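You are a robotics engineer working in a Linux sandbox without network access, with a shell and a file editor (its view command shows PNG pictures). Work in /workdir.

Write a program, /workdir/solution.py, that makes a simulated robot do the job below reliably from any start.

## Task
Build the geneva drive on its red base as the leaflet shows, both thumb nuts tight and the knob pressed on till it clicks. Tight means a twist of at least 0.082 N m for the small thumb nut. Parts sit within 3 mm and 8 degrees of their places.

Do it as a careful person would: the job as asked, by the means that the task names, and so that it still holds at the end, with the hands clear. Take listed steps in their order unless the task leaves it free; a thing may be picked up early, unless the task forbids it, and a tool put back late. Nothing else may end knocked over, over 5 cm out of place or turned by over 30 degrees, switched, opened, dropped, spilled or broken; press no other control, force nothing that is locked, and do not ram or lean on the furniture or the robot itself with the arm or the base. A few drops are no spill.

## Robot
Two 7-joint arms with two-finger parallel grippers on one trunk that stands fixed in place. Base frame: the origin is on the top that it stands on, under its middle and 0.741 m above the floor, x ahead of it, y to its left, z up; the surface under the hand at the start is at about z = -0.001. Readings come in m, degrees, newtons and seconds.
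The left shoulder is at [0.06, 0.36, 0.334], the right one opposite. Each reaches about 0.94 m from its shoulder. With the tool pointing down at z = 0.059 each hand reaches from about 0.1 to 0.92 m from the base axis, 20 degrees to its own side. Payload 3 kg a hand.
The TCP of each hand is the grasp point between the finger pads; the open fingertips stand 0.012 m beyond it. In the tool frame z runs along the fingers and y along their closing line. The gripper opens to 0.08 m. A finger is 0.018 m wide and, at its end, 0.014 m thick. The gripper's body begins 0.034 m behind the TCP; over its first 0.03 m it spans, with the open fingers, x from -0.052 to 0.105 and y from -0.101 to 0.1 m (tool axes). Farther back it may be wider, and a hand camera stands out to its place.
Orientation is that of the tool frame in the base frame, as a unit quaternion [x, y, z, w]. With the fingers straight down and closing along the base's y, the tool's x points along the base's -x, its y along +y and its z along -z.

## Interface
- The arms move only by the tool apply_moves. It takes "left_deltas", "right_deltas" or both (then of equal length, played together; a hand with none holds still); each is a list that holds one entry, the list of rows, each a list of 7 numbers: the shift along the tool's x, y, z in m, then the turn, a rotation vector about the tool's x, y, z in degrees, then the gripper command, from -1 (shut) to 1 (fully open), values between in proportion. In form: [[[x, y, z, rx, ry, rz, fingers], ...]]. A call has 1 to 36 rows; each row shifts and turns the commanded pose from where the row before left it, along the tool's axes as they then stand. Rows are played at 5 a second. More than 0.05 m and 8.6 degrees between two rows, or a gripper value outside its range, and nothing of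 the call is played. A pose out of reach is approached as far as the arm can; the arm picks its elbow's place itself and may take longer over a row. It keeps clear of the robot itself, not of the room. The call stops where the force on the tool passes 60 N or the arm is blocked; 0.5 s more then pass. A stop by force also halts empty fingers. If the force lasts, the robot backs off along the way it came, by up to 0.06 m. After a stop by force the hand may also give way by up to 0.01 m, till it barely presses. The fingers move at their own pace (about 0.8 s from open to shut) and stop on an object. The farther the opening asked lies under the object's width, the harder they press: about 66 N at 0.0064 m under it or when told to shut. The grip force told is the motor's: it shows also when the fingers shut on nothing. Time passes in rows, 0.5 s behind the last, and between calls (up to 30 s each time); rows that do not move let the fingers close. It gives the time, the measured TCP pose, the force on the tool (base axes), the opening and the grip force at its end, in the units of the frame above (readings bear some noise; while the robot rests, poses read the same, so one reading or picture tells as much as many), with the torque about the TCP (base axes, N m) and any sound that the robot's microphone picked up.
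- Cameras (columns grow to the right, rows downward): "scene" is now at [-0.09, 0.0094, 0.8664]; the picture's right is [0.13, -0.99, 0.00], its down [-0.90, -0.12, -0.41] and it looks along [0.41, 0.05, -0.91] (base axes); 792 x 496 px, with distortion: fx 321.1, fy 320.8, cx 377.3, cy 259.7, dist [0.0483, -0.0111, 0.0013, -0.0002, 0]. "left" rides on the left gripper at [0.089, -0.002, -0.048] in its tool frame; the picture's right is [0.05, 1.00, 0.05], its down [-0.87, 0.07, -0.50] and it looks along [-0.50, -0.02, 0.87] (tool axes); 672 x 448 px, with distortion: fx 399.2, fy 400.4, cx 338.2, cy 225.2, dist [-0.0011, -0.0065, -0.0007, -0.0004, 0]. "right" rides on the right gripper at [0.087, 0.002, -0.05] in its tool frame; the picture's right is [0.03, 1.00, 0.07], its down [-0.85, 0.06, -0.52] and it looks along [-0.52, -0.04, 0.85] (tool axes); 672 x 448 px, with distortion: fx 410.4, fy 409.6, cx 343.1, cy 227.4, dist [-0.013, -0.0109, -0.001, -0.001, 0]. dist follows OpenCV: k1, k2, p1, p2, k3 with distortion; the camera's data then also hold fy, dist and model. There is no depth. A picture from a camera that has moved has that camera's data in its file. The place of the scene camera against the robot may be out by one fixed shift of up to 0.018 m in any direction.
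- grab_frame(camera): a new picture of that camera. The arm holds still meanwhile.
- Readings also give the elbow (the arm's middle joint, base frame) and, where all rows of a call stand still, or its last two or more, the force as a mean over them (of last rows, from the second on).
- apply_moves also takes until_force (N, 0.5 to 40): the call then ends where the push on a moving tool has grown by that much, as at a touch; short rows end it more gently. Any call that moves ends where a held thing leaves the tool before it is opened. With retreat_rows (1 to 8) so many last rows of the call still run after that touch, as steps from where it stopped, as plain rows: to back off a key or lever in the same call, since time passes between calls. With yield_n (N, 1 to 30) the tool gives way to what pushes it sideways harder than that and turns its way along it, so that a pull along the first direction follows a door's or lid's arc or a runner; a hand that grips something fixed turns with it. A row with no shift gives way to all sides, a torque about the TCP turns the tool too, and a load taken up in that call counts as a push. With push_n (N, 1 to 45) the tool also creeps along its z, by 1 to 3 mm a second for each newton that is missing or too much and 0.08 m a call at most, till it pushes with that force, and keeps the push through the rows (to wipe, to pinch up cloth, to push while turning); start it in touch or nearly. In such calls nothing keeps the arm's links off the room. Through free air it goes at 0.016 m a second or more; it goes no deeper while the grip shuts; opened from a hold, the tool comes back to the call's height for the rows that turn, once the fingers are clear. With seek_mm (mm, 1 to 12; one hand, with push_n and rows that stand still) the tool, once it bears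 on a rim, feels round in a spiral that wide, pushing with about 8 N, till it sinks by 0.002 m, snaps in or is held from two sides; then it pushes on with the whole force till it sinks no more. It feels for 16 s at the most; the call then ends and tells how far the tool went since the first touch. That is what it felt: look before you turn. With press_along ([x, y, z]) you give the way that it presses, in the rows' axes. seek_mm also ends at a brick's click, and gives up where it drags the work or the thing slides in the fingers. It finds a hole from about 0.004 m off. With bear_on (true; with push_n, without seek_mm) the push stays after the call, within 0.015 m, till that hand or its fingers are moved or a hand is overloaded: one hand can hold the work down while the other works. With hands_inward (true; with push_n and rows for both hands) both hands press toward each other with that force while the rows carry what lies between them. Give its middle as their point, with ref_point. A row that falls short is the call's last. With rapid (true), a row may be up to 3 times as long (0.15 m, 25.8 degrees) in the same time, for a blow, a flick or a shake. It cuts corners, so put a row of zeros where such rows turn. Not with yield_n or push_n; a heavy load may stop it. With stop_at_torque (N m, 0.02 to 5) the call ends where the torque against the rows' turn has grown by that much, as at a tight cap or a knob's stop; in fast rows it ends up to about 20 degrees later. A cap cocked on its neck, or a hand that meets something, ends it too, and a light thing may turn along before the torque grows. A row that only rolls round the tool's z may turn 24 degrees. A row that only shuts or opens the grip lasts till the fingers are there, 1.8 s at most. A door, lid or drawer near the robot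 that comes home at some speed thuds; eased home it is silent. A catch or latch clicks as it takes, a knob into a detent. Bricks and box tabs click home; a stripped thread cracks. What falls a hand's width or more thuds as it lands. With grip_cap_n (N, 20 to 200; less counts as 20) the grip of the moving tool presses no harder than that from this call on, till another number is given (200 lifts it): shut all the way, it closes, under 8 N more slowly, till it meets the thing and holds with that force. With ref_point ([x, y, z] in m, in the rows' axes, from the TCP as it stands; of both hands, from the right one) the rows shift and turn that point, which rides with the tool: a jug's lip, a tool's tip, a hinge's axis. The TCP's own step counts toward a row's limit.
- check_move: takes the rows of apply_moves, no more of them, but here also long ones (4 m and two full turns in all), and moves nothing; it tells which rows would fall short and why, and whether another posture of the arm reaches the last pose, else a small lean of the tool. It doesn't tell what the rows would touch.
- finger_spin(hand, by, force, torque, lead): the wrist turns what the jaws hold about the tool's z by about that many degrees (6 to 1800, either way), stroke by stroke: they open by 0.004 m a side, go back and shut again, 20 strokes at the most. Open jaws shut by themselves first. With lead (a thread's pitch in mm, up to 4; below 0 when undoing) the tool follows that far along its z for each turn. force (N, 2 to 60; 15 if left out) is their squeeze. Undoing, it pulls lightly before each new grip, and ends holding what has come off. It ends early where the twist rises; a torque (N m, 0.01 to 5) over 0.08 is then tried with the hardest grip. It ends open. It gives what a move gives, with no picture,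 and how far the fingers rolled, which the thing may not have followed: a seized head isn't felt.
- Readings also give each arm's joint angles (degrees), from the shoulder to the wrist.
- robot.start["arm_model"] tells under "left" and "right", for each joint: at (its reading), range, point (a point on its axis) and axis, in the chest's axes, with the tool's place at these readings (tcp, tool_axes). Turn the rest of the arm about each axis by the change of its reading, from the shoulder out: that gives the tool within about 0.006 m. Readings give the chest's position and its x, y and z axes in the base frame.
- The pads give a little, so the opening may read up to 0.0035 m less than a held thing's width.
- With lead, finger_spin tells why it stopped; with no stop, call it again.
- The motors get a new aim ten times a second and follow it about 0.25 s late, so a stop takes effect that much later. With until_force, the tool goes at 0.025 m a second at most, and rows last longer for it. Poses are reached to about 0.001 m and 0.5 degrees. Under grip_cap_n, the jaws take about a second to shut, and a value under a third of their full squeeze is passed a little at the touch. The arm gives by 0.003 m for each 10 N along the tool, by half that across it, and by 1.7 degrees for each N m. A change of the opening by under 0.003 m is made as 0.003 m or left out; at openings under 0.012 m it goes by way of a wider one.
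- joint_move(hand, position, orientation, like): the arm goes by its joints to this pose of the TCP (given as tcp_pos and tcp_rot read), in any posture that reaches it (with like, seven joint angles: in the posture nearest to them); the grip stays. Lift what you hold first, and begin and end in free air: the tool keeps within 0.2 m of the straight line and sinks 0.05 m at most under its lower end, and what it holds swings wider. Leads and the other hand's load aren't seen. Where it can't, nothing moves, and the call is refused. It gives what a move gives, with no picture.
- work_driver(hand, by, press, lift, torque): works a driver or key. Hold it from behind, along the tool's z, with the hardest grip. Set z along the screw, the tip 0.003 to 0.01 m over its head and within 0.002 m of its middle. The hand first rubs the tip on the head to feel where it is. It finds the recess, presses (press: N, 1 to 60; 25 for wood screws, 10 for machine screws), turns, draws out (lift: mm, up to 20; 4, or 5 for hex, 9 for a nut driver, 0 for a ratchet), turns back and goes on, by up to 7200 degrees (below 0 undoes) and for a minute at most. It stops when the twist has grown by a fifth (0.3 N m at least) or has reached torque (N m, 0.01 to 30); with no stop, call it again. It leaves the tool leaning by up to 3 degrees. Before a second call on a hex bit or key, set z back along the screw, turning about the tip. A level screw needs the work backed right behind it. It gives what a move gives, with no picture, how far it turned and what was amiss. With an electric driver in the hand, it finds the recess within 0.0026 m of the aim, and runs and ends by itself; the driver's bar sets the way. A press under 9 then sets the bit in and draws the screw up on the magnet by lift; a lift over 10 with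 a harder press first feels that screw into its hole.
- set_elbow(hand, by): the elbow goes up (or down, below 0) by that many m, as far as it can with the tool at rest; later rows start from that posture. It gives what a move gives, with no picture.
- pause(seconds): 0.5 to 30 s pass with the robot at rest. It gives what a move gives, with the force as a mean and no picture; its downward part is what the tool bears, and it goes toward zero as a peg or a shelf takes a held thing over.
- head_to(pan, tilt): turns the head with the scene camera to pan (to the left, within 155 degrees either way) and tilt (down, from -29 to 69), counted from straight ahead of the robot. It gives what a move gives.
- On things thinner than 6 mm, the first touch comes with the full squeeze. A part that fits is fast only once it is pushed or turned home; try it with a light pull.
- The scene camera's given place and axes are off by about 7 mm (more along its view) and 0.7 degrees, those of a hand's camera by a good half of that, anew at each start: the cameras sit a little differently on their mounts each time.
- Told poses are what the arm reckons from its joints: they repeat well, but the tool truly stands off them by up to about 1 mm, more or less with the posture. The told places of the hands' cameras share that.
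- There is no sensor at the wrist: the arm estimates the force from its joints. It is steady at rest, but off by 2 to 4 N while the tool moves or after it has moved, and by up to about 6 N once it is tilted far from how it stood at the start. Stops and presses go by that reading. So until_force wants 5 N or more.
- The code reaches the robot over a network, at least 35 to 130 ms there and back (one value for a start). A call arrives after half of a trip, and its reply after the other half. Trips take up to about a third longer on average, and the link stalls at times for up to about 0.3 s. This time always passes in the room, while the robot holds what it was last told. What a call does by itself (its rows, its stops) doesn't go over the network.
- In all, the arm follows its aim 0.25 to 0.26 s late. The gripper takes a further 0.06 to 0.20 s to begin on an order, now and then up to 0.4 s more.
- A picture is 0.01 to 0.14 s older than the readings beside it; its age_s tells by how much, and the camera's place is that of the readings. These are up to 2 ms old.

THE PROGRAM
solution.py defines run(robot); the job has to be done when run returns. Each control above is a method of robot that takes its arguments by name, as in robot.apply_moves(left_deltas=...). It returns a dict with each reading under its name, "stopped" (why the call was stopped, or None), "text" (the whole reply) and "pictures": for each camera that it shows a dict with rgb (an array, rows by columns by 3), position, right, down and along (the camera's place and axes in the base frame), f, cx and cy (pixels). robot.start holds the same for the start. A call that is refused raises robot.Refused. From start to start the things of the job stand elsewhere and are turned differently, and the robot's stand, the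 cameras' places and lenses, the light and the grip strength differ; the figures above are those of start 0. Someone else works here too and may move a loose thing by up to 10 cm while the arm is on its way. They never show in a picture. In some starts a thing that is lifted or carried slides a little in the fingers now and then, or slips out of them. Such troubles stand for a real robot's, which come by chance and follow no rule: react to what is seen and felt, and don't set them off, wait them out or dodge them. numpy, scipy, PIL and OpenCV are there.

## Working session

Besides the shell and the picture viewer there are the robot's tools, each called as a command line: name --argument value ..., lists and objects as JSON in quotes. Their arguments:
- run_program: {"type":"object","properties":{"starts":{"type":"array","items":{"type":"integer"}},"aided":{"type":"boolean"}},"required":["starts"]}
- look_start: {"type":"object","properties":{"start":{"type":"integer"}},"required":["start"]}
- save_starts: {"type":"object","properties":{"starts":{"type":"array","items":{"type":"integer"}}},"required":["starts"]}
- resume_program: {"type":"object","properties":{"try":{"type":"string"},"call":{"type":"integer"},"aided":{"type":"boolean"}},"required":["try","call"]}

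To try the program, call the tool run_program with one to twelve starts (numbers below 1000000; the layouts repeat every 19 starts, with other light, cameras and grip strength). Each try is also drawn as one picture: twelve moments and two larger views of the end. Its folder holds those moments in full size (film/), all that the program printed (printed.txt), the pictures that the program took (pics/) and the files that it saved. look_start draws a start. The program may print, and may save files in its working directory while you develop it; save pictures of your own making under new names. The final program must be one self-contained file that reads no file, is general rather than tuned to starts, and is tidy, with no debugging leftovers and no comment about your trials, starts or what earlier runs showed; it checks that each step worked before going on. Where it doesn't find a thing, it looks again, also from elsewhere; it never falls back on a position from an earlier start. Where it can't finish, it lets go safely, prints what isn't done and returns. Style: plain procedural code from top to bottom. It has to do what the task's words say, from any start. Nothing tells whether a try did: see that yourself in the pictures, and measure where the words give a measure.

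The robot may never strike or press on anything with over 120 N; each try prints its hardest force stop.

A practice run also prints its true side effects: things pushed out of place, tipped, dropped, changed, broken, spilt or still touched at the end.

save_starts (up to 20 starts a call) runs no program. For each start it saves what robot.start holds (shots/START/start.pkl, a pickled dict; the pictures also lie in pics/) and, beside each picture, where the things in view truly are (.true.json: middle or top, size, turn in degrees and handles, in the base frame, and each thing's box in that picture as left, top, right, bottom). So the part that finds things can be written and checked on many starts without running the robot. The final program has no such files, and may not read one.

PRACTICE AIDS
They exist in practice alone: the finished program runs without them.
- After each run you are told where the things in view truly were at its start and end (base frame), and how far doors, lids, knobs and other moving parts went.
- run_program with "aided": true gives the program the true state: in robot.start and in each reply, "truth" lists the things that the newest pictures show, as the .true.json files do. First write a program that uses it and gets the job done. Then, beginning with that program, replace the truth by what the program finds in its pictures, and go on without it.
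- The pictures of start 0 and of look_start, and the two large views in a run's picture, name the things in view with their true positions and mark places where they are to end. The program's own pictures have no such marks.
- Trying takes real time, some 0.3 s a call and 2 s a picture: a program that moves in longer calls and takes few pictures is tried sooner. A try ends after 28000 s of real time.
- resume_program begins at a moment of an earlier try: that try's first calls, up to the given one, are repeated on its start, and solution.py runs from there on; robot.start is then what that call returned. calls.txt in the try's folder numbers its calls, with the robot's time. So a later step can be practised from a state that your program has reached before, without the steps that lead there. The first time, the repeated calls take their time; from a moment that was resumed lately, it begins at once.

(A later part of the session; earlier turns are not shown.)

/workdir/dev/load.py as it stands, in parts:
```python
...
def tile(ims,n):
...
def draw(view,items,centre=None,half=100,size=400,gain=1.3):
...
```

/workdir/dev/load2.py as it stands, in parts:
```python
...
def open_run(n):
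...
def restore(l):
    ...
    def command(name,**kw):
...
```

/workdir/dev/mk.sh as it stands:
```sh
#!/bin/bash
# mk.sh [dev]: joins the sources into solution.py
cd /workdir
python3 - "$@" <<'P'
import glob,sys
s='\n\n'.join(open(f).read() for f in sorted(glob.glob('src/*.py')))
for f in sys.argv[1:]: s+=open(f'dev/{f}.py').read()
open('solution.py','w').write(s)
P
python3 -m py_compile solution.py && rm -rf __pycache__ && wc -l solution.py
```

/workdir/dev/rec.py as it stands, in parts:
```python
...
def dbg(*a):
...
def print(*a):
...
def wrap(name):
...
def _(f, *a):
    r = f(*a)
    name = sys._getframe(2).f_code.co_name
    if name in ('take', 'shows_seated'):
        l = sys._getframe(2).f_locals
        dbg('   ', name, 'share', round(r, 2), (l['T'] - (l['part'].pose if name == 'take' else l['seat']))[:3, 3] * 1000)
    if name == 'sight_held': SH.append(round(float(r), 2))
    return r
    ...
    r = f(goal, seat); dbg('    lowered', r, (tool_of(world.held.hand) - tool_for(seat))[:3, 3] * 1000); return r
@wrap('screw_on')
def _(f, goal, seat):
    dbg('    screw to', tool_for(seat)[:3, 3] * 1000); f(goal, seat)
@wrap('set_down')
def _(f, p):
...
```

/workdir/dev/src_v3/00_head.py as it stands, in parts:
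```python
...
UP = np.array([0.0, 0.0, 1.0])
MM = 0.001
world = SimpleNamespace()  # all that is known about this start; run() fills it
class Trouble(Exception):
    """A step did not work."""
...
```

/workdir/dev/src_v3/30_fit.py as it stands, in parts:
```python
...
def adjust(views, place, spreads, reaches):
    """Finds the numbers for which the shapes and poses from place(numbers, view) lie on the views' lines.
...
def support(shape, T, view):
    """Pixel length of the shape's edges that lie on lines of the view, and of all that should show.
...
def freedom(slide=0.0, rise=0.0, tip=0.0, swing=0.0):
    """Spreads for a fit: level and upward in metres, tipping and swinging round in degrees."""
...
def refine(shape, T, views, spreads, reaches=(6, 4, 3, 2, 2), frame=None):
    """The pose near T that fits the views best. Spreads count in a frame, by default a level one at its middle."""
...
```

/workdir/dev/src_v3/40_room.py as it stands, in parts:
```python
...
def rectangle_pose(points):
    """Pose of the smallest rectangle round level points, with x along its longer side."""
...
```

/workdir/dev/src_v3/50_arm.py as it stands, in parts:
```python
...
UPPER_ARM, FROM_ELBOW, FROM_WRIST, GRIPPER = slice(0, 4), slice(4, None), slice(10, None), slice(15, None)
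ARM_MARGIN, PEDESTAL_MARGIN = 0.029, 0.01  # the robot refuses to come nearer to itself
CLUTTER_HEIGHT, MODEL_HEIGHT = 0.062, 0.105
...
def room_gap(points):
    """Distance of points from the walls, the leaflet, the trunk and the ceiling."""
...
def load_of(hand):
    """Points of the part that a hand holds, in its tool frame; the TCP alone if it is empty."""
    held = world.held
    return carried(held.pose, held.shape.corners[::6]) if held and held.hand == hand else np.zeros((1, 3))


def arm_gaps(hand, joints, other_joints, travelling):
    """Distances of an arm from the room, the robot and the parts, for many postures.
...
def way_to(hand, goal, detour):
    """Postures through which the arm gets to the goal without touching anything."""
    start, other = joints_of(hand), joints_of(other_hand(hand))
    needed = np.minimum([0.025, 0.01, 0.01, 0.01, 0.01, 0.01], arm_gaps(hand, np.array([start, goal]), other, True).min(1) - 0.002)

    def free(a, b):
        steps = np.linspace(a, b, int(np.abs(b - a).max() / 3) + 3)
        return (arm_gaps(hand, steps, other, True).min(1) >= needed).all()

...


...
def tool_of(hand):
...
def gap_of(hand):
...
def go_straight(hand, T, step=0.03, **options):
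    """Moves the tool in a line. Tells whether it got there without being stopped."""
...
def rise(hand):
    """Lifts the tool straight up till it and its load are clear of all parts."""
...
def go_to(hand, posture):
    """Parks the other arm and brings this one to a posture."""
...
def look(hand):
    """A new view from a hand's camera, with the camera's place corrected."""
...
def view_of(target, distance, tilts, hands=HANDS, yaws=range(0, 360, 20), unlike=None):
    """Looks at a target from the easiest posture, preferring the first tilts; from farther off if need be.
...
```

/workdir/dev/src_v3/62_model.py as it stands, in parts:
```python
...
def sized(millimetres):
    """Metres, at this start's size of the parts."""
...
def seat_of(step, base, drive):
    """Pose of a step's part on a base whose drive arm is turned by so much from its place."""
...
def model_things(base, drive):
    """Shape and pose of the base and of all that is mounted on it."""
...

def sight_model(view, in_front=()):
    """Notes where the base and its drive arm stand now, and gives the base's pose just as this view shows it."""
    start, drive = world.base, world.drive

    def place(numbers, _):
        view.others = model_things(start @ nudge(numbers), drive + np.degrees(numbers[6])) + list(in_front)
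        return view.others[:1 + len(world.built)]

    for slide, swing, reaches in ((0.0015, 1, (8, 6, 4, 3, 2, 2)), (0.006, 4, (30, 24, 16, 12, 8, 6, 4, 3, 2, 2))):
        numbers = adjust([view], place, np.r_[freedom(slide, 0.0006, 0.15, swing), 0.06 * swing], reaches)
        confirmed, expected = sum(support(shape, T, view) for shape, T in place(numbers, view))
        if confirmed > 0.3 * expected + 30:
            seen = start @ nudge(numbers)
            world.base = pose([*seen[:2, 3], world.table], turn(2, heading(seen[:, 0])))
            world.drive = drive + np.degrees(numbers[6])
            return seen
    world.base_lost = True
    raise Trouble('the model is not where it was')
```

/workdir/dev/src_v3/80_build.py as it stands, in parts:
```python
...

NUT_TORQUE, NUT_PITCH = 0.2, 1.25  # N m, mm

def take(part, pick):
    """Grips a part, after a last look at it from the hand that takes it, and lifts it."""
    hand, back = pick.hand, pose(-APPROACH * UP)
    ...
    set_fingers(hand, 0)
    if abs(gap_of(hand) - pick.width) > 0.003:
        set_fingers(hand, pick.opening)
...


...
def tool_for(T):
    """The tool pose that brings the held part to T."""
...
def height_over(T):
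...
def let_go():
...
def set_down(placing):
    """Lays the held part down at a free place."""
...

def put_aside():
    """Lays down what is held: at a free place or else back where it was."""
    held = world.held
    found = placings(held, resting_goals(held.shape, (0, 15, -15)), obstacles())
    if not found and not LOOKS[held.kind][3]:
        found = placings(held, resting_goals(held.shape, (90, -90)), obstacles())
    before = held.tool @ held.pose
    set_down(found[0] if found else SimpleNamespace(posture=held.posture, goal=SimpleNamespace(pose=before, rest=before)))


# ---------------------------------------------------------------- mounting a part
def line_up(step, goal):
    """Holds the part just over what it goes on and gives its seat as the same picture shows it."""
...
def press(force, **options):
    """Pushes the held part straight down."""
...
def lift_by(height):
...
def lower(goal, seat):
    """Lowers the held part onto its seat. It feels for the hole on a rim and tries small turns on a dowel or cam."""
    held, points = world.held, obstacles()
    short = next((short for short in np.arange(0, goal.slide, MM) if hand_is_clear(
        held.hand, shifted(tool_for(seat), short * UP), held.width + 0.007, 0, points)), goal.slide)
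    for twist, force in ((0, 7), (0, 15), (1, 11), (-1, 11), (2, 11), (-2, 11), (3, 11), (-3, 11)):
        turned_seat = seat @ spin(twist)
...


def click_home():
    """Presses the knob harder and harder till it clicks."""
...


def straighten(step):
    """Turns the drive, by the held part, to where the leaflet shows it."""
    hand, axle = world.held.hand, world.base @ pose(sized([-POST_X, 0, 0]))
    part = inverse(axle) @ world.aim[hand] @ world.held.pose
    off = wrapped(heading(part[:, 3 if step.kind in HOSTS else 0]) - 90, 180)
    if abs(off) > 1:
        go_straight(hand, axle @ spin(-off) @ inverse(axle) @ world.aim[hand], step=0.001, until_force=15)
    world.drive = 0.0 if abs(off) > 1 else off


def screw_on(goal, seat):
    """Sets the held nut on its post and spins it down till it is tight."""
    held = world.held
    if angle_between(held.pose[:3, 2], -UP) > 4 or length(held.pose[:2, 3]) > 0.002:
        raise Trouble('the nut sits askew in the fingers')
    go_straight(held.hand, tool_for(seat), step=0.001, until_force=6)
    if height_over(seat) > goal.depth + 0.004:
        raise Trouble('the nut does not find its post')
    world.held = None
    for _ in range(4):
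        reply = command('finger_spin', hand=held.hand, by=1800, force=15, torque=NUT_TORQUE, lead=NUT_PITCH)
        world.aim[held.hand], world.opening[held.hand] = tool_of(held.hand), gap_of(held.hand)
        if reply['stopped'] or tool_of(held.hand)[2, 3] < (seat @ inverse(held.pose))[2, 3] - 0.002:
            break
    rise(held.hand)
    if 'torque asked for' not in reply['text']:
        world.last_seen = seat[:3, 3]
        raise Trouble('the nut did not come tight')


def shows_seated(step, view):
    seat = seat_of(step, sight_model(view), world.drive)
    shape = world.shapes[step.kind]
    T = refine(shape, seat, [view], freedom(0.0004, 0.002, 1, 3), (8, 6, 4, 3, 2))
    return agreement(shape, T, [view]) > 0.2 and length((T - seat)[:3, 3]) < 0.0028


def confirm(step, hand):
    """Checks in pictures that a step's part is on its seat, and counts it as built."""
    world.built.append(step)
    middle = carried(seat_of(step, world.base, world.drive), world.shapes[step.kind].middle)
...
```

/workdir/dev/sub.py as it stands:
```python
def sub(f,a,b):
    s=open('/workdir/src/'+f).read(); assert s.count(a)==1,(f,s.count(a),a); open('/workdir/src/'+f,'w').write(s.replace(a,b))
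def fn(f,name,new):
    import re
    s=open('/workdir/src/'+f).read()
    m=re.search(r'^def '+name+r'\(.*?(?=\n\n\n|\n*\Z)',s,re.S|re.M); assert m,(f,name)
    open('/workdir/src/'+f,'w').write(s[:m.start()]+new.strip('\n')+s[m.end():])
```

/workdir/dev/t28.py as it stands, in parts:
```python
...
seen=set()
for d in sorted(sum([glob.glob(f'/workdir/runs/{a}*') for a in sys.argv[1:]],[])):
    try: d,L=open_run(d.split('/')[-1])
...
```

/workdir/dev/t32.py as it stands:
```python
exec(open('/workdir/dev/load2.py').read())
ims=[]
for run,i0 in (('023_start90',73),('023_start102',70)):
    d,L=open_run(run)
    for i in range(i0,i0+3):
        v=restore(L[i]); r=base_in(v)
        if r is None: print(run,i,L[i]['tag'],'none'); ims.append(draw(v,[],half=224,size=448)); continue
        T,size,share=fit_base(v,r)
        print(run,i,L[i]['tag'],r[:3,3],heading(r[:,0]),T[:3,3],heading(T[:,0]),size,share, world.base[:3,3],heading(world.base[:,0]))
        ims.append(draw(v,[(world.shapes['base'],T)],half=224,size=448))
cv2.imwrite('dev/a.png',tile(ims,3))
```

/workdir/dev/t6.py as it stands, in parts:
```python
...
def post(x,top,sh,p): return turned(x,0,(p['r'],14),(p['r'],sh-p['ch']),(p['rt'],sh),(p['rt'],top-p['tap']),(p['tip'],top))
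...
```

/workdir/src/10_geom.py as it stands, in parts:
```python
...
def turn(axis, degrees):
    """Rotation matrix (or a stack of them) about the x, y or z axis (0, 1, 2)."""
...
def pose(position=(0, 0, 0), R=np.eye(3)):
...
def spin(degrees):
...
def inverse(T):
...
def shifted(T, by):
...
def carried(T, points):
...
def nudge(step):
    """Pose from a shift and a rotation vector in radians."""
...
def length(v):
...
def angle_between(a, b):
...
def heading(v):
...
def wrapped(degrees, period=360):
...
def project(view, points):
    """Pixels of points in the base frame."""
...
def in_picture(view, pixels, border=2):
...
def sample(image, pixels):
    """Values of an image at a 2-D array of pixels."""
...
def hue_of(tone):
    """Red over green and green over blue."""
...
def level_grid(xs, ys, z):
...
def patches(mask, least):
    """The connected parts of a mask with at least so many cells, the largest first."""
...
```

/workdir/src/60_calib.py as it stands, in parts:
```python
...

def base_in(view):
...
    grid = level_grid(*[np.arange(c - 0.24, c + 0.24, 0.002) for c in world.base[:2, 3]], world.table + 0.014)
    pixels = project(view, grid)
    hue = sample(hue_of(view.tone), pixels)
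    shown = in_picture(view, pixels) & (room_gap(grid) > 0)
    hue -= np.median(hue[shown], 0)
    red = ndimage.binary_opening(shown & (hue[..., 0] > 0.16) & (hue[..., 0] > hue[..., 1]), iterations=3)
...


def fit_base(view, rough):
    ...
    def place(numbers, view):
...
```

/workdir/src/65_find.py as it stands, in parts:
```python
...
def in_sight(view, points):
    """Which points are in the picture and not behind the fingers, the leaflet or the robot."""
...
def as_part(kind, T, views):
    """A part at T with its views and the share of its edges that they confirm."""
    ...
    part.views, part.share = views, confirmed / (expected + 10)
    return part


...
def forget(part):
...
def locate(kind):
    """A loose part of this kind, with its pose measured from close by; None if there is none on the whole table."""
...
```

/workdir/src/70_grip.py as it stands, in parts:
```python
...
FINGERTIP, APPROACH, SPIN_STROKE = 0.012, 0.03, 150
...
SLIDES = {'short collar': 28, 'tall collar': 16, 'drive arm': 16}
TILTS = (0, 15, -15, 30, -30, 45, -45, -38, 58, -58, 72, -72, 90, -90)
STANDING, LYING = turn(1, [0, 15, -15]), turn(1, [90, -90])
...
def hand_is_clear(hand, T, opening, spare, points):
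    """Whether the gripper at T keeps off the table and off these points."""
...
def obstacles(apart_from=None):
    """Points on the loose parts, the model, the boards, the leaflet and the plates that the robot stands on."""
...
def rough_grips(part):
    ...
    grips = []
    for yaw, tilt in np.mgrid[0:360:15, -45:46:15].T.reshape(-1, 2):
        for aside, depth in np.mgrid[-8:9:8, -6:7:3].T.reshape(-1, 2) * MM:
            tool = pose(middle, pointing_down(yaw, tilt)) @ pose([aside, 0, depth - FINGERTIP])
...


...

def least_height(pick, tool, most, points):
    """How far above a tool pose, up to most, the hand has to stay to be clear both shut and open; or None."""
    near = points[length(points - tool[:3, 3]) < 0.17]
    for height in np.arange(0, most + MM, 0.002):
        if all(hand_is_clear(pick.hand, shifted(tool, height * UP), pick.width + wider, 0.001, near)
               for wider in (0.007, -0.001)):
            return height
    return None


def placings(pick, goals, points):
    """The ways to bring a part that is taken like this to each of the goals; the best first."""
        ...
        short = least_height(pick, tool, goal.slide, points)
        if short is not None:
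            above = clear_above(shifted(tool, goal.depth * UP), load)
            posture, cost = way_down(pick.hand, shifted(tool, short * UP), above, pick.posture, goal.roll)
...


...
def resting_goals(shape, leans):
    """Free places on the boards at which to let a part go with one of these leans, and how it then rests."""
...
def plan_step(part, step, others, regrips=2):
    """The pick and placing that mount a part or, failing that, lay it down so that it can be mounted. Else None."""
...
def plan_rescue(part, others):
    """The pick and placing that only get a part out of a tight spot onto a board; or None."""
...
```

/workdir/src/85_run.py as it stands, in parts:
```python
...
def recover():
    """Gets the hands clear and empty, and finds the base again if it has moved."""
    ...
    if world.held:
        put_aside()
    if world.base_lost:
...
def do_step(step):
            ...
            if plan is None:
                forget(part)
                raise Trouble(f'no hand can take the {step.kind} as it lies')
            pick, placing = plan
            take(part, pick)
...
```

View /workdir/dev/a.png

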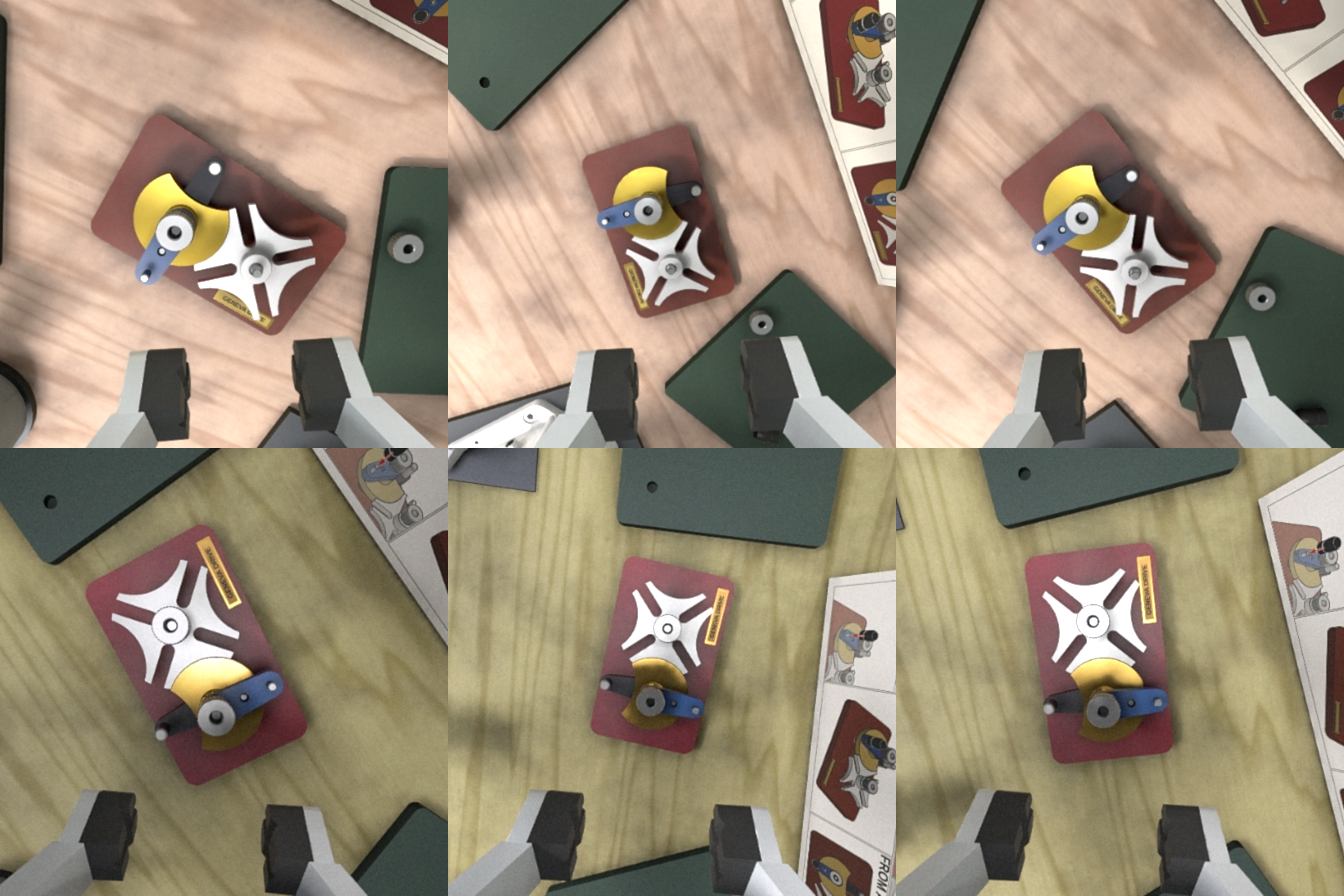

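```bash
cd /workdir && python3 - <<'E'
exec(open('dev/sub.py').read())
fn('60_calib.py','base_in','''
def base_in(view):
    """Rough pose of the base from its red patches, between which a sheen or mounted parts may hide it; or None."""
    grid = level_grid(*[np.arange(c - 0.24, c + 0.24, 0.002) for c in world.base[:2, 3]], world.table + 0.014)
    pixels = project(view, grid)
    hue = sample(hue_of(view.tone), pixels)
    shown = in_picture(view, pixels) & (room_gap(grid) > 0)
    hue -= np.median(hue[shown], 0)
    red = ndimage.binary_opening(shown & (hue[..., 0] > 0.16) & (hue[..., 0] > hue[..., 1]), iterations=3)
    plate = np.zeros((0, 3))
    for patch in patches(red, 100):
        joined = np.concatenate([plate, grid[patch]])
        if not len(plate) or (np.abs(carried(inverse(rectangle_pose(joined)), joined)[:, :2]) < [0.115, 0.07]).all():
            plate = joined
    return rectangle_pose(plate) if len(plate) > 1000 else None
''')
E
python3 dev/t32.py; python3 dev/t26.py 022 023 | cut -c1-200
```

```text
023_start90 73 recover/find_base/view_of [ 0.276 -0.11  -0.008] 90.0 [ 0.276 -0.11  -0.008] -90.83464245345863 1.001392650891821 0.6706887536038063 [ 0.282 -0.107 -0.008] -76.81055370599971
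023_start90 74 recover/find_base/view_of [ 0.276 -0.11  -0.008] 90.0 [ 0.275 -0.11  -0.008] -90.81688847428751 1.0014681503930773 0.6692665398424407 [ 0.282 -0.107 -0.008] -76.81055370599971
023_start90 75 recover/find_base/view_of [ 0.276 -0.109 -0.008] 90.0 [ 0.275 -0.109 -0.008] -90.82096314332715 1.0008904531622949 0.6664102767490291 [ 0.282 -0.107 -0.008] -76.81055370599971
023_start102 70 recover/find_base/view_of [ 0.31   0.107 -0.003] 84.2894058227539 [ 0.309  0.107 -0.003] 84.3346133057214 0.9988130083263681 0.7713318709920557 [ 0.313  0.088 -0.003] 80.8183334869612
023_start102 71 recover/find_base/view_of [ 0.309  0.107 -0.003] 84.5596694946289 [ 0.309  0.107 -0.003] 84.29703153385059 0.9994630499738164 0.7405260891478634 [ 0.313  0.088 -0.003] 80.8183334869612
023_start102 72 recover/find_base/view_of [ 0.309  0.107 -0.003] 84.35944366455078 [ 0.309  0.107 -0.003] 84.32969704827674 0.9989458806590841 0.7475670042546004 [ 0.313  0.088 -0.003] 80.8183334869612
022_start86  [1.002 0.76] [0.928 0.82] [0.81, 0.65] min 0.77 [245.689  -3.16   -4.243] 173 0.964 (None, None) 1.3
022_start87  [0.999 0.78] [1.005 0.85] [0.78, 0.61] min 0.69 [239.629 113.57   -5.385] 168 1.029 (None, None) 1.3
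022_start88  [1.060 0.81] [1.035 0.82] [0.82, 0.63] min 0.69 [344.384 -47.145  -9.359] 19 1.073 (None, None) 1.3
022_start89  [1.110 0.63] [1.070 0.63] [0.63, 0.81] min 0.72 [297.129 -86.259  -1.295] -146 1.083 (None, None) 1.3
022_start90  [0.949 0.61] [0.935 0.61] [0.63, 0.79] min 0.75 [ 282.273 -104.854   -8.142] -77 0.955 (None, None) 1.3
022_start92  [0.952 0.74] [0.977 0.76] [0.979 0.70] [0.77, 0.6] min 0.7 [289.9    26.025  -9.495] 158 0.992 (None, None) 1.3
022_start93  [1.007 0.81] [0.985 0.73] [0.78, 0.61] min 0.66 [348.105  18.679  -9.445] 174 1.025 (None, None) 1.5
23_start102  [0.970 0.80] [0.986 0.83] [0.79, 0.64] min 0.67 [313.201  88.669  -2.695] 81 0.984 (None, None) 1.4
23_start104  [1.079 0.83] [1.060 0.85] [0.79, 0.62] min 0.7 [288.488  -9.346  -1.595] 180 1.071 (None, None) 1.3
023_start90  [0.948 0.61] [0.934 0.61] [0.63, 0.79] min 0.74 [ 282.294 -104.772   -7.813] -77 0.953 (None, None) 1.3
023_start92  [0.952 0.75] [0.976 0.76] [0.76, 0.6] min 0.68 [289.908  26.21   -9.558] 158 0.992 (None, None) 1.3
023_start93  [1.007 0.81] [0.984 0.73] [0.78, 0.61] min 0.72 [348.061  18.735  -9.421] 174 1.026 (None, None) 1.3
023_start94  [0.988 0.65] [1.009 0.65] [0.66, 0.81] min 0.72 [267.434 106.536  -6.777] -76 1.032 (None, None) 1.2
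023_start95  [1.008 0.64] [1.039 0.56] [0.61, 0.77] min 0.7 [270.515  70.31   -0.745] -123 1.021 (None, None) 1.2
023_start96  [1.043 0.55] [1.043 0.57] [0.58, 0.75] min 0.71 [358.117  11.004  -9.178] -93 1.065 (None, None) 1.1
023_start99  [0.932 0.64] [0.925 0.60] [0.65, 0.83] min 0.8 [286.083  69.201  -6.638] -134 0.955 (None, None) 1.2
```

```bash
cd /workdir && cp -r src dev/src_v4 && python3 - <<'E'
exec(open('dev/sub.py').read())
sub('50_arm.py','ARM_MARGIN, PEDESTAL_MARGIN = 0.029, 0.01 ','ARM_MARGIN, PEDESTAL_MARGIN = 0.029, 0.003 ')
sub('50_arm.py','''    needed = np.minimum([0.025, 0.01, 0.01, 0.01, 0.01, 0.01], arm_gaps(hand, np.array([start, goal]), other, True).min(1) - 0.002)
''','''    at_ends = arm_gaps(hand, np.array([start, goal]), other, True).min(1)
    needed = np.minimum([0.025, 0.017, 0.01, 0.01, 0.01, 0.01], at_ends - 0.002)
''')
sub('70_grip.py','TILTS = (0, 15, -15, 30, -30, 45, -45, -38, 58, -58, 72, -72, 90, -90)','TILTS = (-90, -72, -58, -45, -38, -30, -25, -20, -15, 0, 15, 30, 45, 58, 72, 90)')
sub('70_grip.py','''    for yaw, tilt in np.mgrid[0:360:15, -45:46:15].T.reshape(-1, 2):
''','''    for yaw, tilt in ((yaw, tilt) for yaw in range(0, 360, 15) for tilt in TILTS if abs(tilt) <= 45):
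''')
sub('80_build.py','NUT_TORQUE, NUT_PITCH = 0.2, 1.25  # N m, mm',"""NUT_TORQUE, NUT_LEAD = 0.12, 1.5  # N m, mm a turn
FASTENERS = ('nut', 'knob')""")
sub('80_build.py','''    """Grips a part, after a last look at it from the hand that takes it, and lifts it."""''','''    """Grips a part, after a last look at it from the hand that takes it."""''')
sub('80_build.py','abs(gap_of(hand) - pick.width) > 0.003:','abs(gap_of(hand) - pick.width) > 0.003 + 0.1 * pick.width:')
sub('80_build.py','''    forget(part)
    rise(hand)
''','''    forget(part)
''')
fn('80_build.py','put_aside','''
def put_aside():
    """Lays down what is held: at a free place, upright or as it lay, or else back where it was."""
    held = world.held
    before = held.tool @ held.pose
    found = (placings(held, resting_goals(held.shape, STANDING), obstacles())
             or placings(held, resting_goals(held.shape, [before[:3, :3]]), obstacles())
             or [SimpleNamespace(posture=held.posture, goal=SimpleNamespace(pose=before, rest=before))])
    set_down(found[0])
''')
sub('80_build.py','''    held, points = world.held, obstacles()
    short = next((short for short in np.arange(0, goal.slide, MM) if hand_is_clear(
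        held.hand, shifted(tool_for(seat), short * UP), held.width + 0.007, 0, points)), goal.slide)
''','''    held = world.held
    short = min(goal.slide, least_height(held, tool_for(seat), goal.slide, obstacles()))
''')
fn('70_grip.py','least_height','''
def least_height(pick, tool, most, points):
    """How far above a tool pose, up to most, the hand has to stay to be clear both shut and open; else inf."""
    near = points[length(points - tool[:3, 3]) < 0.17]
    for height in np.arange(0, most + MM, 0.002):
        if all(hand_is_clear(pick.hand, shifted(tool, height * UP), pick.width + wider, 0.001, near)
               for wider in (0.007, -0.001)):
            return height
    return np.inf
''')
sub('70_grip.py','        if short is not None:\n','        if np.isfinite(short):\n')
s=open('src/80_build.py').read()
s=s[:s.index('def click_home')]+'''def straighten(step):
    """Turns the drive, by the held part, to where the leaflet shows it."""
    hand, axle = world.held.hand, world.base @ pose(sized([-POST_X, 0, 0]))
    part = inverse(axle) @ world.aim[hand] @ world.held.pose
    off = wrapped(heading(part[:, 3 if step.kind in HOSTS else 0]) - 90, 180)
    if abs(off) > 1:
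        go_straight(hand, axle @ spin(-off) @ inverse(axle) @ world.aim[hand], step=0.001, until_force=15)
    world.drive = 0.0 if abs(off) > 1 else off


def set_on_thread(goal, seat):
    """Sets the held nut on the top of its post."""
    held = world.held
    if angle_between(held.pose[:3, 2], -UP) > 4 or length(held.pose[:2, 3]) > 0.002:
        raise Trouble('the nut sits askew in the fingers')
    go_straight(held.hand, tool_for(seat), step=0.001, until_force=6)
    return height_over(seat) < goal.depth + 0.004


def screw_tight(step):
    """Spins the held nut down its post, stroke by stroke. Tells whether it came tight."""
    hand, height = world.held.hand, height_over(seat_of(step, world.base, world.drive))
    end = shifted(world.aim[hand], -height * UP)
    world.held = None
    for _ in range(30):
        reply = command('finger_spin', hand=hand, by=SPIN_STROKE, force=15, torque=NUT_TORQUE, lead=NUT_LEAD)
        world.aim[hand], world.opening[hand] = tool_of(hand), gap_of(hand)
        height = max(0, height - 1.2 * NUT_LEAD * MM * SPIN_STROKE / 360)
        strayed = length((tool_of(hand) - end)[:2, 3]) > 0.003
        if reply['stopped'] or strayed or not go_straight(hand, shifted(end, height * UP)):
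            break
    rise(hand)
    return 'torque asked for' in reply['text']


def click_home():
    """Presses the held knob harder and harder. Tells whether it has clicked."""
    for force in (12, 18, 25, 33, 44):
        if not world.heard:
            press(force)
    return world.heard


def finish(step):
    """Fastens the held part, if it is a nut or the knob, and lets it go."""
    if step.kind == 'nut':
        world.fastened = screw_tight(step)
        return
    if step.kind == 'knob':
        world.fastened = click_home()
    if step.driven:
        straighten(step)
    let_go()


def mount(step, placing):
    """Brings the held part to its place and leaves it there."""
    goal = placing.goal
    go_to(world.held.hand, placing.posture)
    world.heard = False
    for _ in range(3):
        seat = line_up(step, goal)
        if (set_on_thread if step.kind == 'nut' else lower)(goal, seat):
            finish(step)
            return
        lift_by(goal.depth + 0.008 - height_over(seat))
    raise Trouble(f'the {step.kind} does not go onto its seat')


def fasten_again(step, part):
    """Grips a nut or the knob where it sits on its post and fastens it."""
    plan = plan_step(part, step, obstacles(), regrips=0)
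    if plan is None:
        raise Trouble(f'no hand gets to the {step.kind} on its post')
    pick, placing = plan
    pick.tool, pick.posture = pose(part.pose[:3, 3], placing.goal.pose[:3, :3]) @ inverse(pick.pose), placing.posture
    take(part, pick)
    finish(step)


def on_post(step, view):
    """A step's part, with its height over the seat, if the view shows it on what it goes on; else None."""
    shape = world.shapes[step.kind]
    base = sight_model(view, [(shape, seat_of(step, world.base, world.drive))])
    seat = seat_of(step, base, world.drive)
    fits = [refine(shape, shifted(seat, height * UP) @ spin(yaw), [view], freedom(0.0004, 0.002, 1, 3), (8, 6, 4, 3, 2))
            for height in np.arange(0, sized(step.entry - step.seat[2] + 2), 0.005)
            for yaw in ((0, -9, 9) if LOOKS[step.kind][3] else (0,))]
    part = max((as_part(step.kind, T, [view]) for T in fits), key=lambda part: part.weight)
    part.height = part.pose[2, 3] - seat[2, 3]
    return part if part.share > 0.25 else None


def look_at_place(step, hand):
    """A step's part on its post as this hand sees it or, failing that, as it shows from other sides; or None."""
    middle = carried(seat_of(step, world.base, world.drive), world.shapes[step.kind].middle)
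    view = look(hand)
    part = on_post(step, view) if in_sight(view, middle[None])[0] and length(view.pose[:3, 3] - middle) < 0.25 else None
    for _ in range(2):
        if part and part.height < SEATED:
            break
        view = view_of(middle, 0.19, (-10, 5, 20), unlike=view)
        part = view and on_post(step, view) or part
    return part
'''
s=s.replace("FASTENERS = ('nut', 'knob')","FASTENERS = ('nut', 'knob')\nSEATED = 0.0025  # a part counts as seated up to this height over its seat")
open('src/80_build.py','w').write(s)
fn('85_run.py','do_step','''
def fetch(step, part):
    """Takes a part and mounts it. If it cannot be mounted as it lies, it is only laid down in a better way."""
    plan = plan_step(part, step, obstacles(part)) or plan_rescue(part, obstacles(part))
    if plan is None:
        forget(part)
        raise Trouble(f'no hand can take the {step.kind} as it lies')
    pick, placing = plan
    take(part, pick)
    if placing.goal.rest is None:
        world.mounting_hand = pick.hand
        mount(step, placing)
    else:
        set_down(placing)


def do_step(step):
    """Works on one step till its part is seen on its seat and, if it is a nut or the knob, is fastened."""
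    world.mounting_hand, world.fastened = None, step.kind not in FASTENERS
    searches = 2
    for _ in range(16):
        try:
            recover()
            placed = world.mounting_hand and look_at_place(step, world.mounting_hand)
            if placed and placed.height < SEATED and world.fastened:
                world.built.append(step)
                print(f'The {step.kind} is in place.')
                return
            part = placed or locate(step.kind)
            if placed and step.kind in FASTENERS:
                fasten_again(step, part)
            elif part:
                fetch(step, part)
            else:
                searches -= 1
                print(f'the {step.kind} is not found')
        except Trouble as trouble:
            print(trouble)
        if not searches:
            break
    raise Trouble(f'the {step.kind} could not be mounted')
''')
E
cat > dev/t33.py <<'E'
# on_post: shares for seated parts and for absent ones
exec(open('/workdir/dev/load2.py').read())
from multiprocessing import Pool
def job(d):
    out=[]
    try: d,L=open_run(d.split('/')[-1])
    except Exception: return out
    for i,l in enumerate(L):
        if l['tag'].endswith('confirm') or l['tag'].endswith('look_at_place'):
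            for absent in (0,1):
                v=restore(l); n=len(world.built)-l['tag'].endswith('confirm')+absent
                if n>9: continue
                world.built=STEPS[:n]; t=time.time()
                step=STEPS[n]
                middle = carried(seat_of(step, world.base, world.drive), world.shapes[step.kind].middle)
                try: p=on_post(step,v)
                except Trouble as e: out.append((n,absent,d[-11:],i,-1,0,0,0,0)); continue
                out.append((n,absent,d[-11:],i,p.share,p.height*1000,p.weight,in_sight(v,middle[None])[0],length(v.pose[:3,3]-middle)))
    return out
import inspect
src=open('/workdir/src/80_build.py').read(); i=src.index('def on_post'); import re
exec(re.sub(r'return part if .* else None','return part',src[i:src.index('def look_at_place')]))
R=sum(Pool(4).map(job,sorted(sum([glob.glob(f'/workdir/runs/{a}*') for a in sys.argv[1:]],[]))),[])
for n in range(10):
    for absent in (0,1):
        r=sorted([x for x in R if x[0]==n and x[1]==absent],key=lambda x:x[4]*(-1 if absent else 1))
        if r: print(STEPS[n].kind,'absent' if absent else 'seated',len(r),[(x[2][-3:],round(x[4],2),round(x[5],1),round(x[6])) for x in r[:4]],'' if absent else ('h',round(min(x[5] for x in r),1),round(max(x[5] for x in r),1),'sight',sum(x[7] for x in r),round(max(x[8] for x in r),2)))
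E
nproc; OMP_NUM_THREADS=1 python3 dev/t33.py 015 022 023 | sed 's/np.float64//g; s/np.int64//g'
```

```text
2
short collar seated 21 [('102', (0.56), (-0.7), 67), ('t86', (0.6), (-0.9), 78), ('t79', (0.61), (-0.4), 78), ('t95', (0.61), (-0.3), 116)] ('h', (-0.9), (0.5), 'sight', (21), (0.2))
tall collar seated 21 [('t82', (0.53), (-1.3), 70), ('t96', (0.57), (-0.4), 117), ('t81', (0.58), (0.5), 84), ('t79', (0.61), (-0.9), 77)] ('h', (-1.3), (1.4), 'sight', (21), (0.2))
tall collar absent 21 [('t76', (0.35), (19.3), 37), ('t96', (0.35), (19.2), 34), ('t89', (0.29), (19.1), 17), ('t90', (0.24), (19.0), 1)] 
drive arm seated 21 [('t93', (0.68), (0.0), 298), ('t90', (0.71), (0.2), 439), ('t81', (0.71), (-0.0), 383), ('t89', (0.72), (-0.1), 338)] ('h', (-0.4), (0.2), 'sight', (21), (0.17))
drive arm absent 21 [('t85', (0.31), (32.1), 35), ('t78', (0.16), (32.0), -61), ('t82', (0.16), (30.6), -123), ('t77', (0.15), (34.8), -128)] 
drive pin seated 21 [('t82', (0.19), (-0.1), -9), ('t88', (0.23), (-0.7), -2), ('t83', (0.3), (-0.3), 9), ('t94', (0.33), (-0.7), 16)] ('h', (-1.7), (1.4), 'sight', (21), (0.18))
drive pin absent 21 [('t96', (0.22), (8.7), -7), ('t93', (0.22), (6.4), -5), ('t90', (0.22), (6.0), -8), ('t77', (0.21), (9.0), -8)] 
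lock cam seated 21 [('t86', (0.66), (0.0), 333), ('t82', (0.67), (-0.0), 369), ('t79', (0.67), (0.3), 336), ('t95', (0.7), (0.2), 406)] ('h', (-0.3), (0.3), 'sight', (21), (0.17))
lock cam absent 21 [('t76', (0.15), (16.8), -104), ('t95', (0.14), (12.7), -109), ('t96', (0.14), (10.2), -137), ('t87', (0.13), (41.5), -77)] 
star wheel seated 21 [('t79', (0.74), (0.2), 853), ('t92', (0.75), (0.1), 1072), ('t81', (0.76), (0.2), 1276), ('t84', (0.76), (0.5), 857)] ('h', (-0.0), (0.5), 'sight', (21), (0.17))
star wheel absent 21 [('t84', (0.15), (2.0), -152), ('102', (0.15), (-0.3), -128), ('t81', (0.15), (0.5), -267), ('t88', (0.15), (0.5), -208)] 
crank seated 20 [('t79', (0.48), (-0.4), 114), ('t95', (0.53), (-0.3), 154), ('104', (0.54), (-0.5), 171), ('t84', (0.58), (-0.2), 158)] ('h', (-0.5), (1.4), 'sight', (20), (0.16))
crank absent 21 [('t88', (0.24), (-0.4), -4), ('t86', (0.22), (0.5), -20), ('t94', (0.2), (-1.4), -9), ('t92', (0.19), (-0.4), -19)] 
nut seated 19 [('t90', -1, 0, 0), ('t77', (0.5), (0.8), 125), ('t82', (0.54), (1.1), 139), ('t93', (0.56), (0.8), 149)] ('h', 0, (1.1), 'sight', (18), (0.14))
nut absent 20 [('t84', (0.17), (-2.2), -22), ('t78', (0.17), (-2.7), -31), ('t89', (0.16), (-2.3), -47), ('t96', (0.15), (-2.5), -41)] 
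nut seated 18 [('102', -1, 0, 0), ('t86', (0.19), (5.4), -27), ('t79', (0.43), (0.7), 66), ('t76', (0.43), (0.3), 75)] ('h', 0, (5.4), 'sight', (17), (0.15))
nut absent 19 [('t83', (0.22), (4.7), -15), ('t86', (0.16), (10.0), -17), ('t94', (0.14), (-3.0), -50), ('102', (0.14), (-0.3), -48)] 
knob seated 15 [('t79', (0.21), (-1.0), -13), ('t84', (0.33), (-0.7), 29), ('t86', (0.39), (-0.7), 90), ('t76', (0.41), (-1.4), 75)] ('h', (-1.6), (-0.3), 'sight', (15), (0.13))
knob absent 18 [('t84', (0.13), (10.7), -55), ('t86', (0.1), (4.6), -45), ('t89', (0.1), (8.9), -47), ('t81', (0.09), (-2.0), -73)] 
```

```bash
cd /workdir && tail -32 runs/022_start86/debug.txt | cut -c1-170 | head -22; cat > dev/t34.py <<'E'
exec(open('/workdir/dev/load2.py').read())
ims=[]
for run,n in (('022_start86',8),('015_start82',3),('022_start88',3),('015_start79',9)):
    d,L=open_run(run)
    l=[l for l in L if l['tag'].endswith('confirm') and l['world']['built']==n+1][0]
    v=restore(l); step=STEPS[n]; seat=seat_of(step,sight_model(v),world.drive)
    ims.append(draw(v,[(world.shapes[step.kind],seat)],seat[:3,3],half=110,size=400))
cv2.imwrite('dev/a.png',tile(ims,4))
E
python3 dev/t34.py
```

```text
[311 t627 v69]     screw to [212.1    5.27  68.59]
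[312 t629 v69]     apply_moves {'until_force': 6} [211.6   5.5  75.9] F [-0.7, 1.9, 0.8] stopped in row 7 (left hand): the force on the tool changed by as much as was ask
[313 t693 v69]     finger_spin {} [212.1   7.1  71.5] F [0.9, -0.6, 0.1] None  1090.0
[314 t756 v69]     finger_spin {} [212.7  10.6  69.2] F [-0.3, -1.7, 0.2] None  900.0
[315 t781 v69]     finger_spin {} [212.4   9.7  69.2] F [1.0, 0.8, 0.4] the twist at the wrist rose to the torque asked for  136.0
[317 t783 v70]     model 0.32 2090 [ 0.67 -2.18 -0.5 ] [-0.02  0.15  1.43] drive -3.3
[317 t783 v70]     shows_seated share 0.12 [0.22 0.11 0.74]
[321 t789 v71]     model 0.64 3048 [-0.07 -1.83  0.11] [-0.    0.14 -3.34] drive -0.2
[321 t789 v71]     shows_seated share 0.54 [-0.04 -0.13  0.51]
[321 t789 v71] PRINT The nut is in place.
[327 t796 v73] close knob ('knob', array([ 254.36, -275.49,   16.11]), 'lean', 88, 'weight', 184)
[327 t796 v73] take knob left tilt -97 w 29.3 cost 7.9 [ 54.  40.  20. 102. -20.  39. -77.]
[331 t806 v74]     take share 0.56 [-0.05 -0.04  0.14]
[335 t812 v74]    taken gap 28.8
[335 t812 v74] set_down [0.37 0.36 0.02] 90
[339 t817 v75]     held [0.34, 0.39] [-0.16 -0.28 -0.02] [ 0.03 -0.01 -1.17] gap 28.8
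[341 t823 v75]     apply_moves {'until_force': 7} [387.7 355.4  24. ] F [0.1, -1.0, 0.4] stopped in row 9 (left hand): the force on the tool changed by as much as was ask
[347 t830 v77] close knob ('knob', array([387.74, 355.54,  16.17]), 'lean', 88, 'weight', 145)
[347 t830 v77] take knob left tilt -58 w 17.5 cost 6.4 [  4.  12.  -3. 145.   0.  53.  -1.]
[351 t836 v78]     take share 0.53 [-0.14 -0.17  0.26]
[355 t842 v78]    taken gap 16.7
[360 t850 v79]     held [0.58, 0.6] [0.17 0.36 0.43] [-0.39  0.3  -0.1 ] gap 16.7
```

View /workdir/dev/a.png

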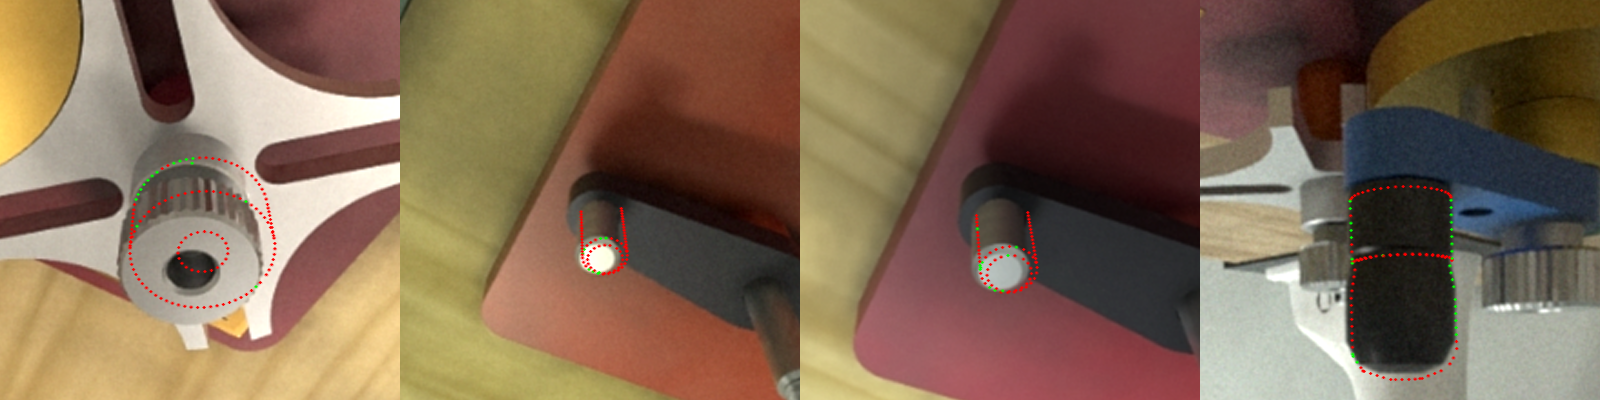

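```bash
cd /workdir && python3 - <<'E'
exec(open('dev/sub.py').read())
fn('62_model.py','sight_model','''
def sight_model(view, in_front=()):
    """Notes where the base and its drive arm stand now, and gives the base's pose just as this view shows it."""

    def place(numbers, _):
        view.others = model_things(world.base @ nudge(numbers), world.drive + np.degrees(numbers[6])) + list(in_front)
        return view.others[:1 + len(world.built)]

    best, most = None, 0.3
    for slide, swing, reaches in ((0.0015, 1, (8, 6, 4, 3, 2, 2)), (0.006, 4, (40, 30, 24, 16, 12, 8, 6, 4, 3, 2, 2))):
        numbers = adjust([view], place, np.r_[freedom(slide, 0.0006, 0.15, swing), 0.06 * swing], reaches)
        confirmed, expected = sum(support(shape, T, view) for shape, T in place(numbers, view))
        if confirmed > most * expected + 30:
            best, most = numbers, 1.1 * confirmed / expected
        if most > 0.6:
            break
    if best is None:
        world.base_lost = True
        raise Trouble('the model is not where it was')
    seen = place(best, view)[0][1]
    world.base = pose([*seen[:2, 3], world.table], turn(2, heading(seen[:, 0])))
    world.drive += np.degrees(best[6])
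    return seen
''')
sub('80_build.py','freedom(0.0004, 0.002, 1, 3), (8, 6, 4, 3, 2))','freedom(0.001, 0.002, 1, 3), (8, 6, 4, 3, 2))')
sub('80_build.py','return part if part.share > 0.25 else None','return part if part.share > (0.28 if part.height < SEATED else 0.42) else None')
E
OMP_NUM_THREADS=1 python3 dev/t33.py 015 022 023 | sed 's/np.float64//g; s/np.int64//g' | tr -d "'" | cut -c1-190
```

```text
short collar seated 21 [(102, (0.59), (3.4), 77), (t86, (0.61), (-0.2), 80), (t95, (0.61), (-0.2), 116), (t79, (0.61), (-0.1), 78)] (h, (-1.5), (3.4), sight, (21), (0.2))
tall collar seated 21 [(t82, (0.53), (-0.5), 72), (t96, (0.57), (-0.4), 115), (t81, (0.58), (1.9), 85), (t79, (0.61), (2.5), 81)] (h, (-0.9), (2.6), sight, (21), (0.2))
tall collar absent 21 [(t96, (0.35), (18.8), 35), (t76, (0.35), (19.1), 35), (t85, (0.25), (18.9), 3), (t90, (0.25), (18.7), 2)] 
drive arm seated 21 [(t93, (0.69), (0.2), 348), (t90, (0.71), (0.2), 439), (t81, (0.71), (-0.1), 384), (t89, (0.72), (-0.1), 338)] (h, (-0.5), (0.2), sight, (21), (0.17))
drive arm absent 21 [(t85, (0.31), (32.5), 33), (t78, (0.18), (30.8), -56), (t82, (0.15), (30.3), -130), (102, (0.15), (15.7), -91)] 
drive pin seated 21 [(t79, (0.43), (0.9), 31), (t84, (0.45), (0.3), 32), (t92, (0.52), (0.1), 53), (t95, (0.53), (0.4), 47)] (h, (-1.2), (0.9), sight, (21), (0.18))
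drive pin absent 21 [(t96, (0.22), (9.5), -7), (t93, (0.22), (5.6), -5), (t77, (0.22), (9.8), -7), (t90, (0.21), (5.5), -8)] 
lock cam seated 21 [(t86, (0.65), (0.1), 332), (t82, (0.67), (-0.0), 370), (t79, (0.67), (0.2), 336), (t95, (0.7), (0.2), 406)] (h, (-0.3), (0.2), sight, (21), (0.17))
lock cam absent 21 [(t76, (0.15), (18.1), -110), (t96, (0.14), (9.4), -128), (t87, (0.13), (41.4), -75), (t95, (0.13), (9.7), -112)] 
star wheel seated 21 [(t79, (0.73), (0.2), 851), (t92, (0.75), (0.1), 1072), (t81, (0.76), (0.2), 1276), (t84, (0.76), (0.4), 858)] (h, (-0.1), (0.6), sight, (21), (0.17))
star wheel absent 21 [(t84, (0.15), (3.0), -155), (t94, (0.15), (2.2), -160), (102, (0.15), (-0.4), -128), (t82, (0.15), (0.1), -185)] 
crank seated 20 [(t79, (0.48), (-0.6), 116), (104, (0.54), (-0.8), 170), (t95, (0.54), (-0.1), 161), (t84, (0.58), (-0.5), 157)] (h, (-0.8), (1.5), sight, (20), (0.16))
crank absent 21 [(t86, (0.27), (3.8), 21), (t88, (0.23), (-0.5), -6), (t94, (0.23), (-1.2), -3), (t92, (0.19), (-0.4), -18)] 
nut seated 19 [(t90, -1, 0, 0), (t77, (0.51), (0.5), 127), (t82, (0.53), (1.1), 137), (t87, (0.56), (0.3), 141)] (h, 0, (1.1), sight, (18), (0.14))
nut absent 20 [(t84, (0.18), (-1.7), -22), (t89, (0.16), (-2.1), -46), (t78, (0.16), (-2.1), -34), (t96, (0.15), (-2.0), -43)] 
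nut seated 18 [(t87, (0.46), (1.2), 90), (t76, (0.46), (-0.3), 85), (t79, (0.46), (-0.1), 78), (t95, (0.47), (0.3), 89)] (h, (-0.3), (1.5), sight, (18), (0.16))
nut absent 19 [(t83, (0.22), (4.3), -12), (t82, (0.19), (-1.1), -27), (102, (0.18), (-0.4), -31), (t86, (0.16), (10.0), -17)] 
knob seated 15 [(t84, (0.4), (-1.3), 53), (t88, (0.42), (-0.8), 89), (t87, (0.43), (-0.4), 101), (t86, (0.45), (-0.7), 124)] (h, (-1.5), (-0.3), sight, (15), (0.13))
knob absent 18 [(t84, (0.22), (0.3), -10), (102, (0.13), (-1.0), -22), (t79, (0.11), (-0.3), -63), (t82, (0.1), (-1.1), -37)] 
```

```bash
cd /workdir && python3 - <<'E'
exec(open('dev/sub.py').read())
sub('80_build.py','''    fits = [refine(shape, shifted(seat, height * UP) @ spin(yaw), [view], freedom(0.001, 0.002, 1, 3), (8, 6, 4, 3, 2))
''','''    spreads = freedom(0.001 if step.kind in HOSTS else 0.0004, 0.002, 1, 3)
    fits = [refine(shape, shifted(seat, height * UP) @ spin(yaw), [view], spreads, (8, 6, 4, 3, 2))
''')
sub('80_build.py','(0.28 if part.height','(0.32 if part.height')
s=open('dev/rec.py').read()
s=s.replace("""    if name in ('take', 'shows_seated'):""","""    if name == 'take':""")
s=s.replace("""@wrap('screw_on')
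def _(f, goal, seat):
    dbg('    screw to', tool_for(seat)[:3, 3] * 1000); f(goal, seat)
""","""@wrap('set_on_thread')
def _(f, goal, seat):
    dbg('    screw to', tool_for(seat)[:3, 3] * 1000); return f(goal, seat)
@wrap('on_post')
def _(f, step, view):
    p = f(step, view); dbg('    on_post', step.kind, p and (round(float(p.share), 2), round(float(p.height) * 1000, 1))); return p
@wrap('plan_rescue')
def _(f, *a):
    p = f(*a); dbg('RESCUE', bool(p)); return p
""")
open('dev/rec.py','w').write(s)
E
dev/mk.sh rec
```

```text
2066 solution.py
```

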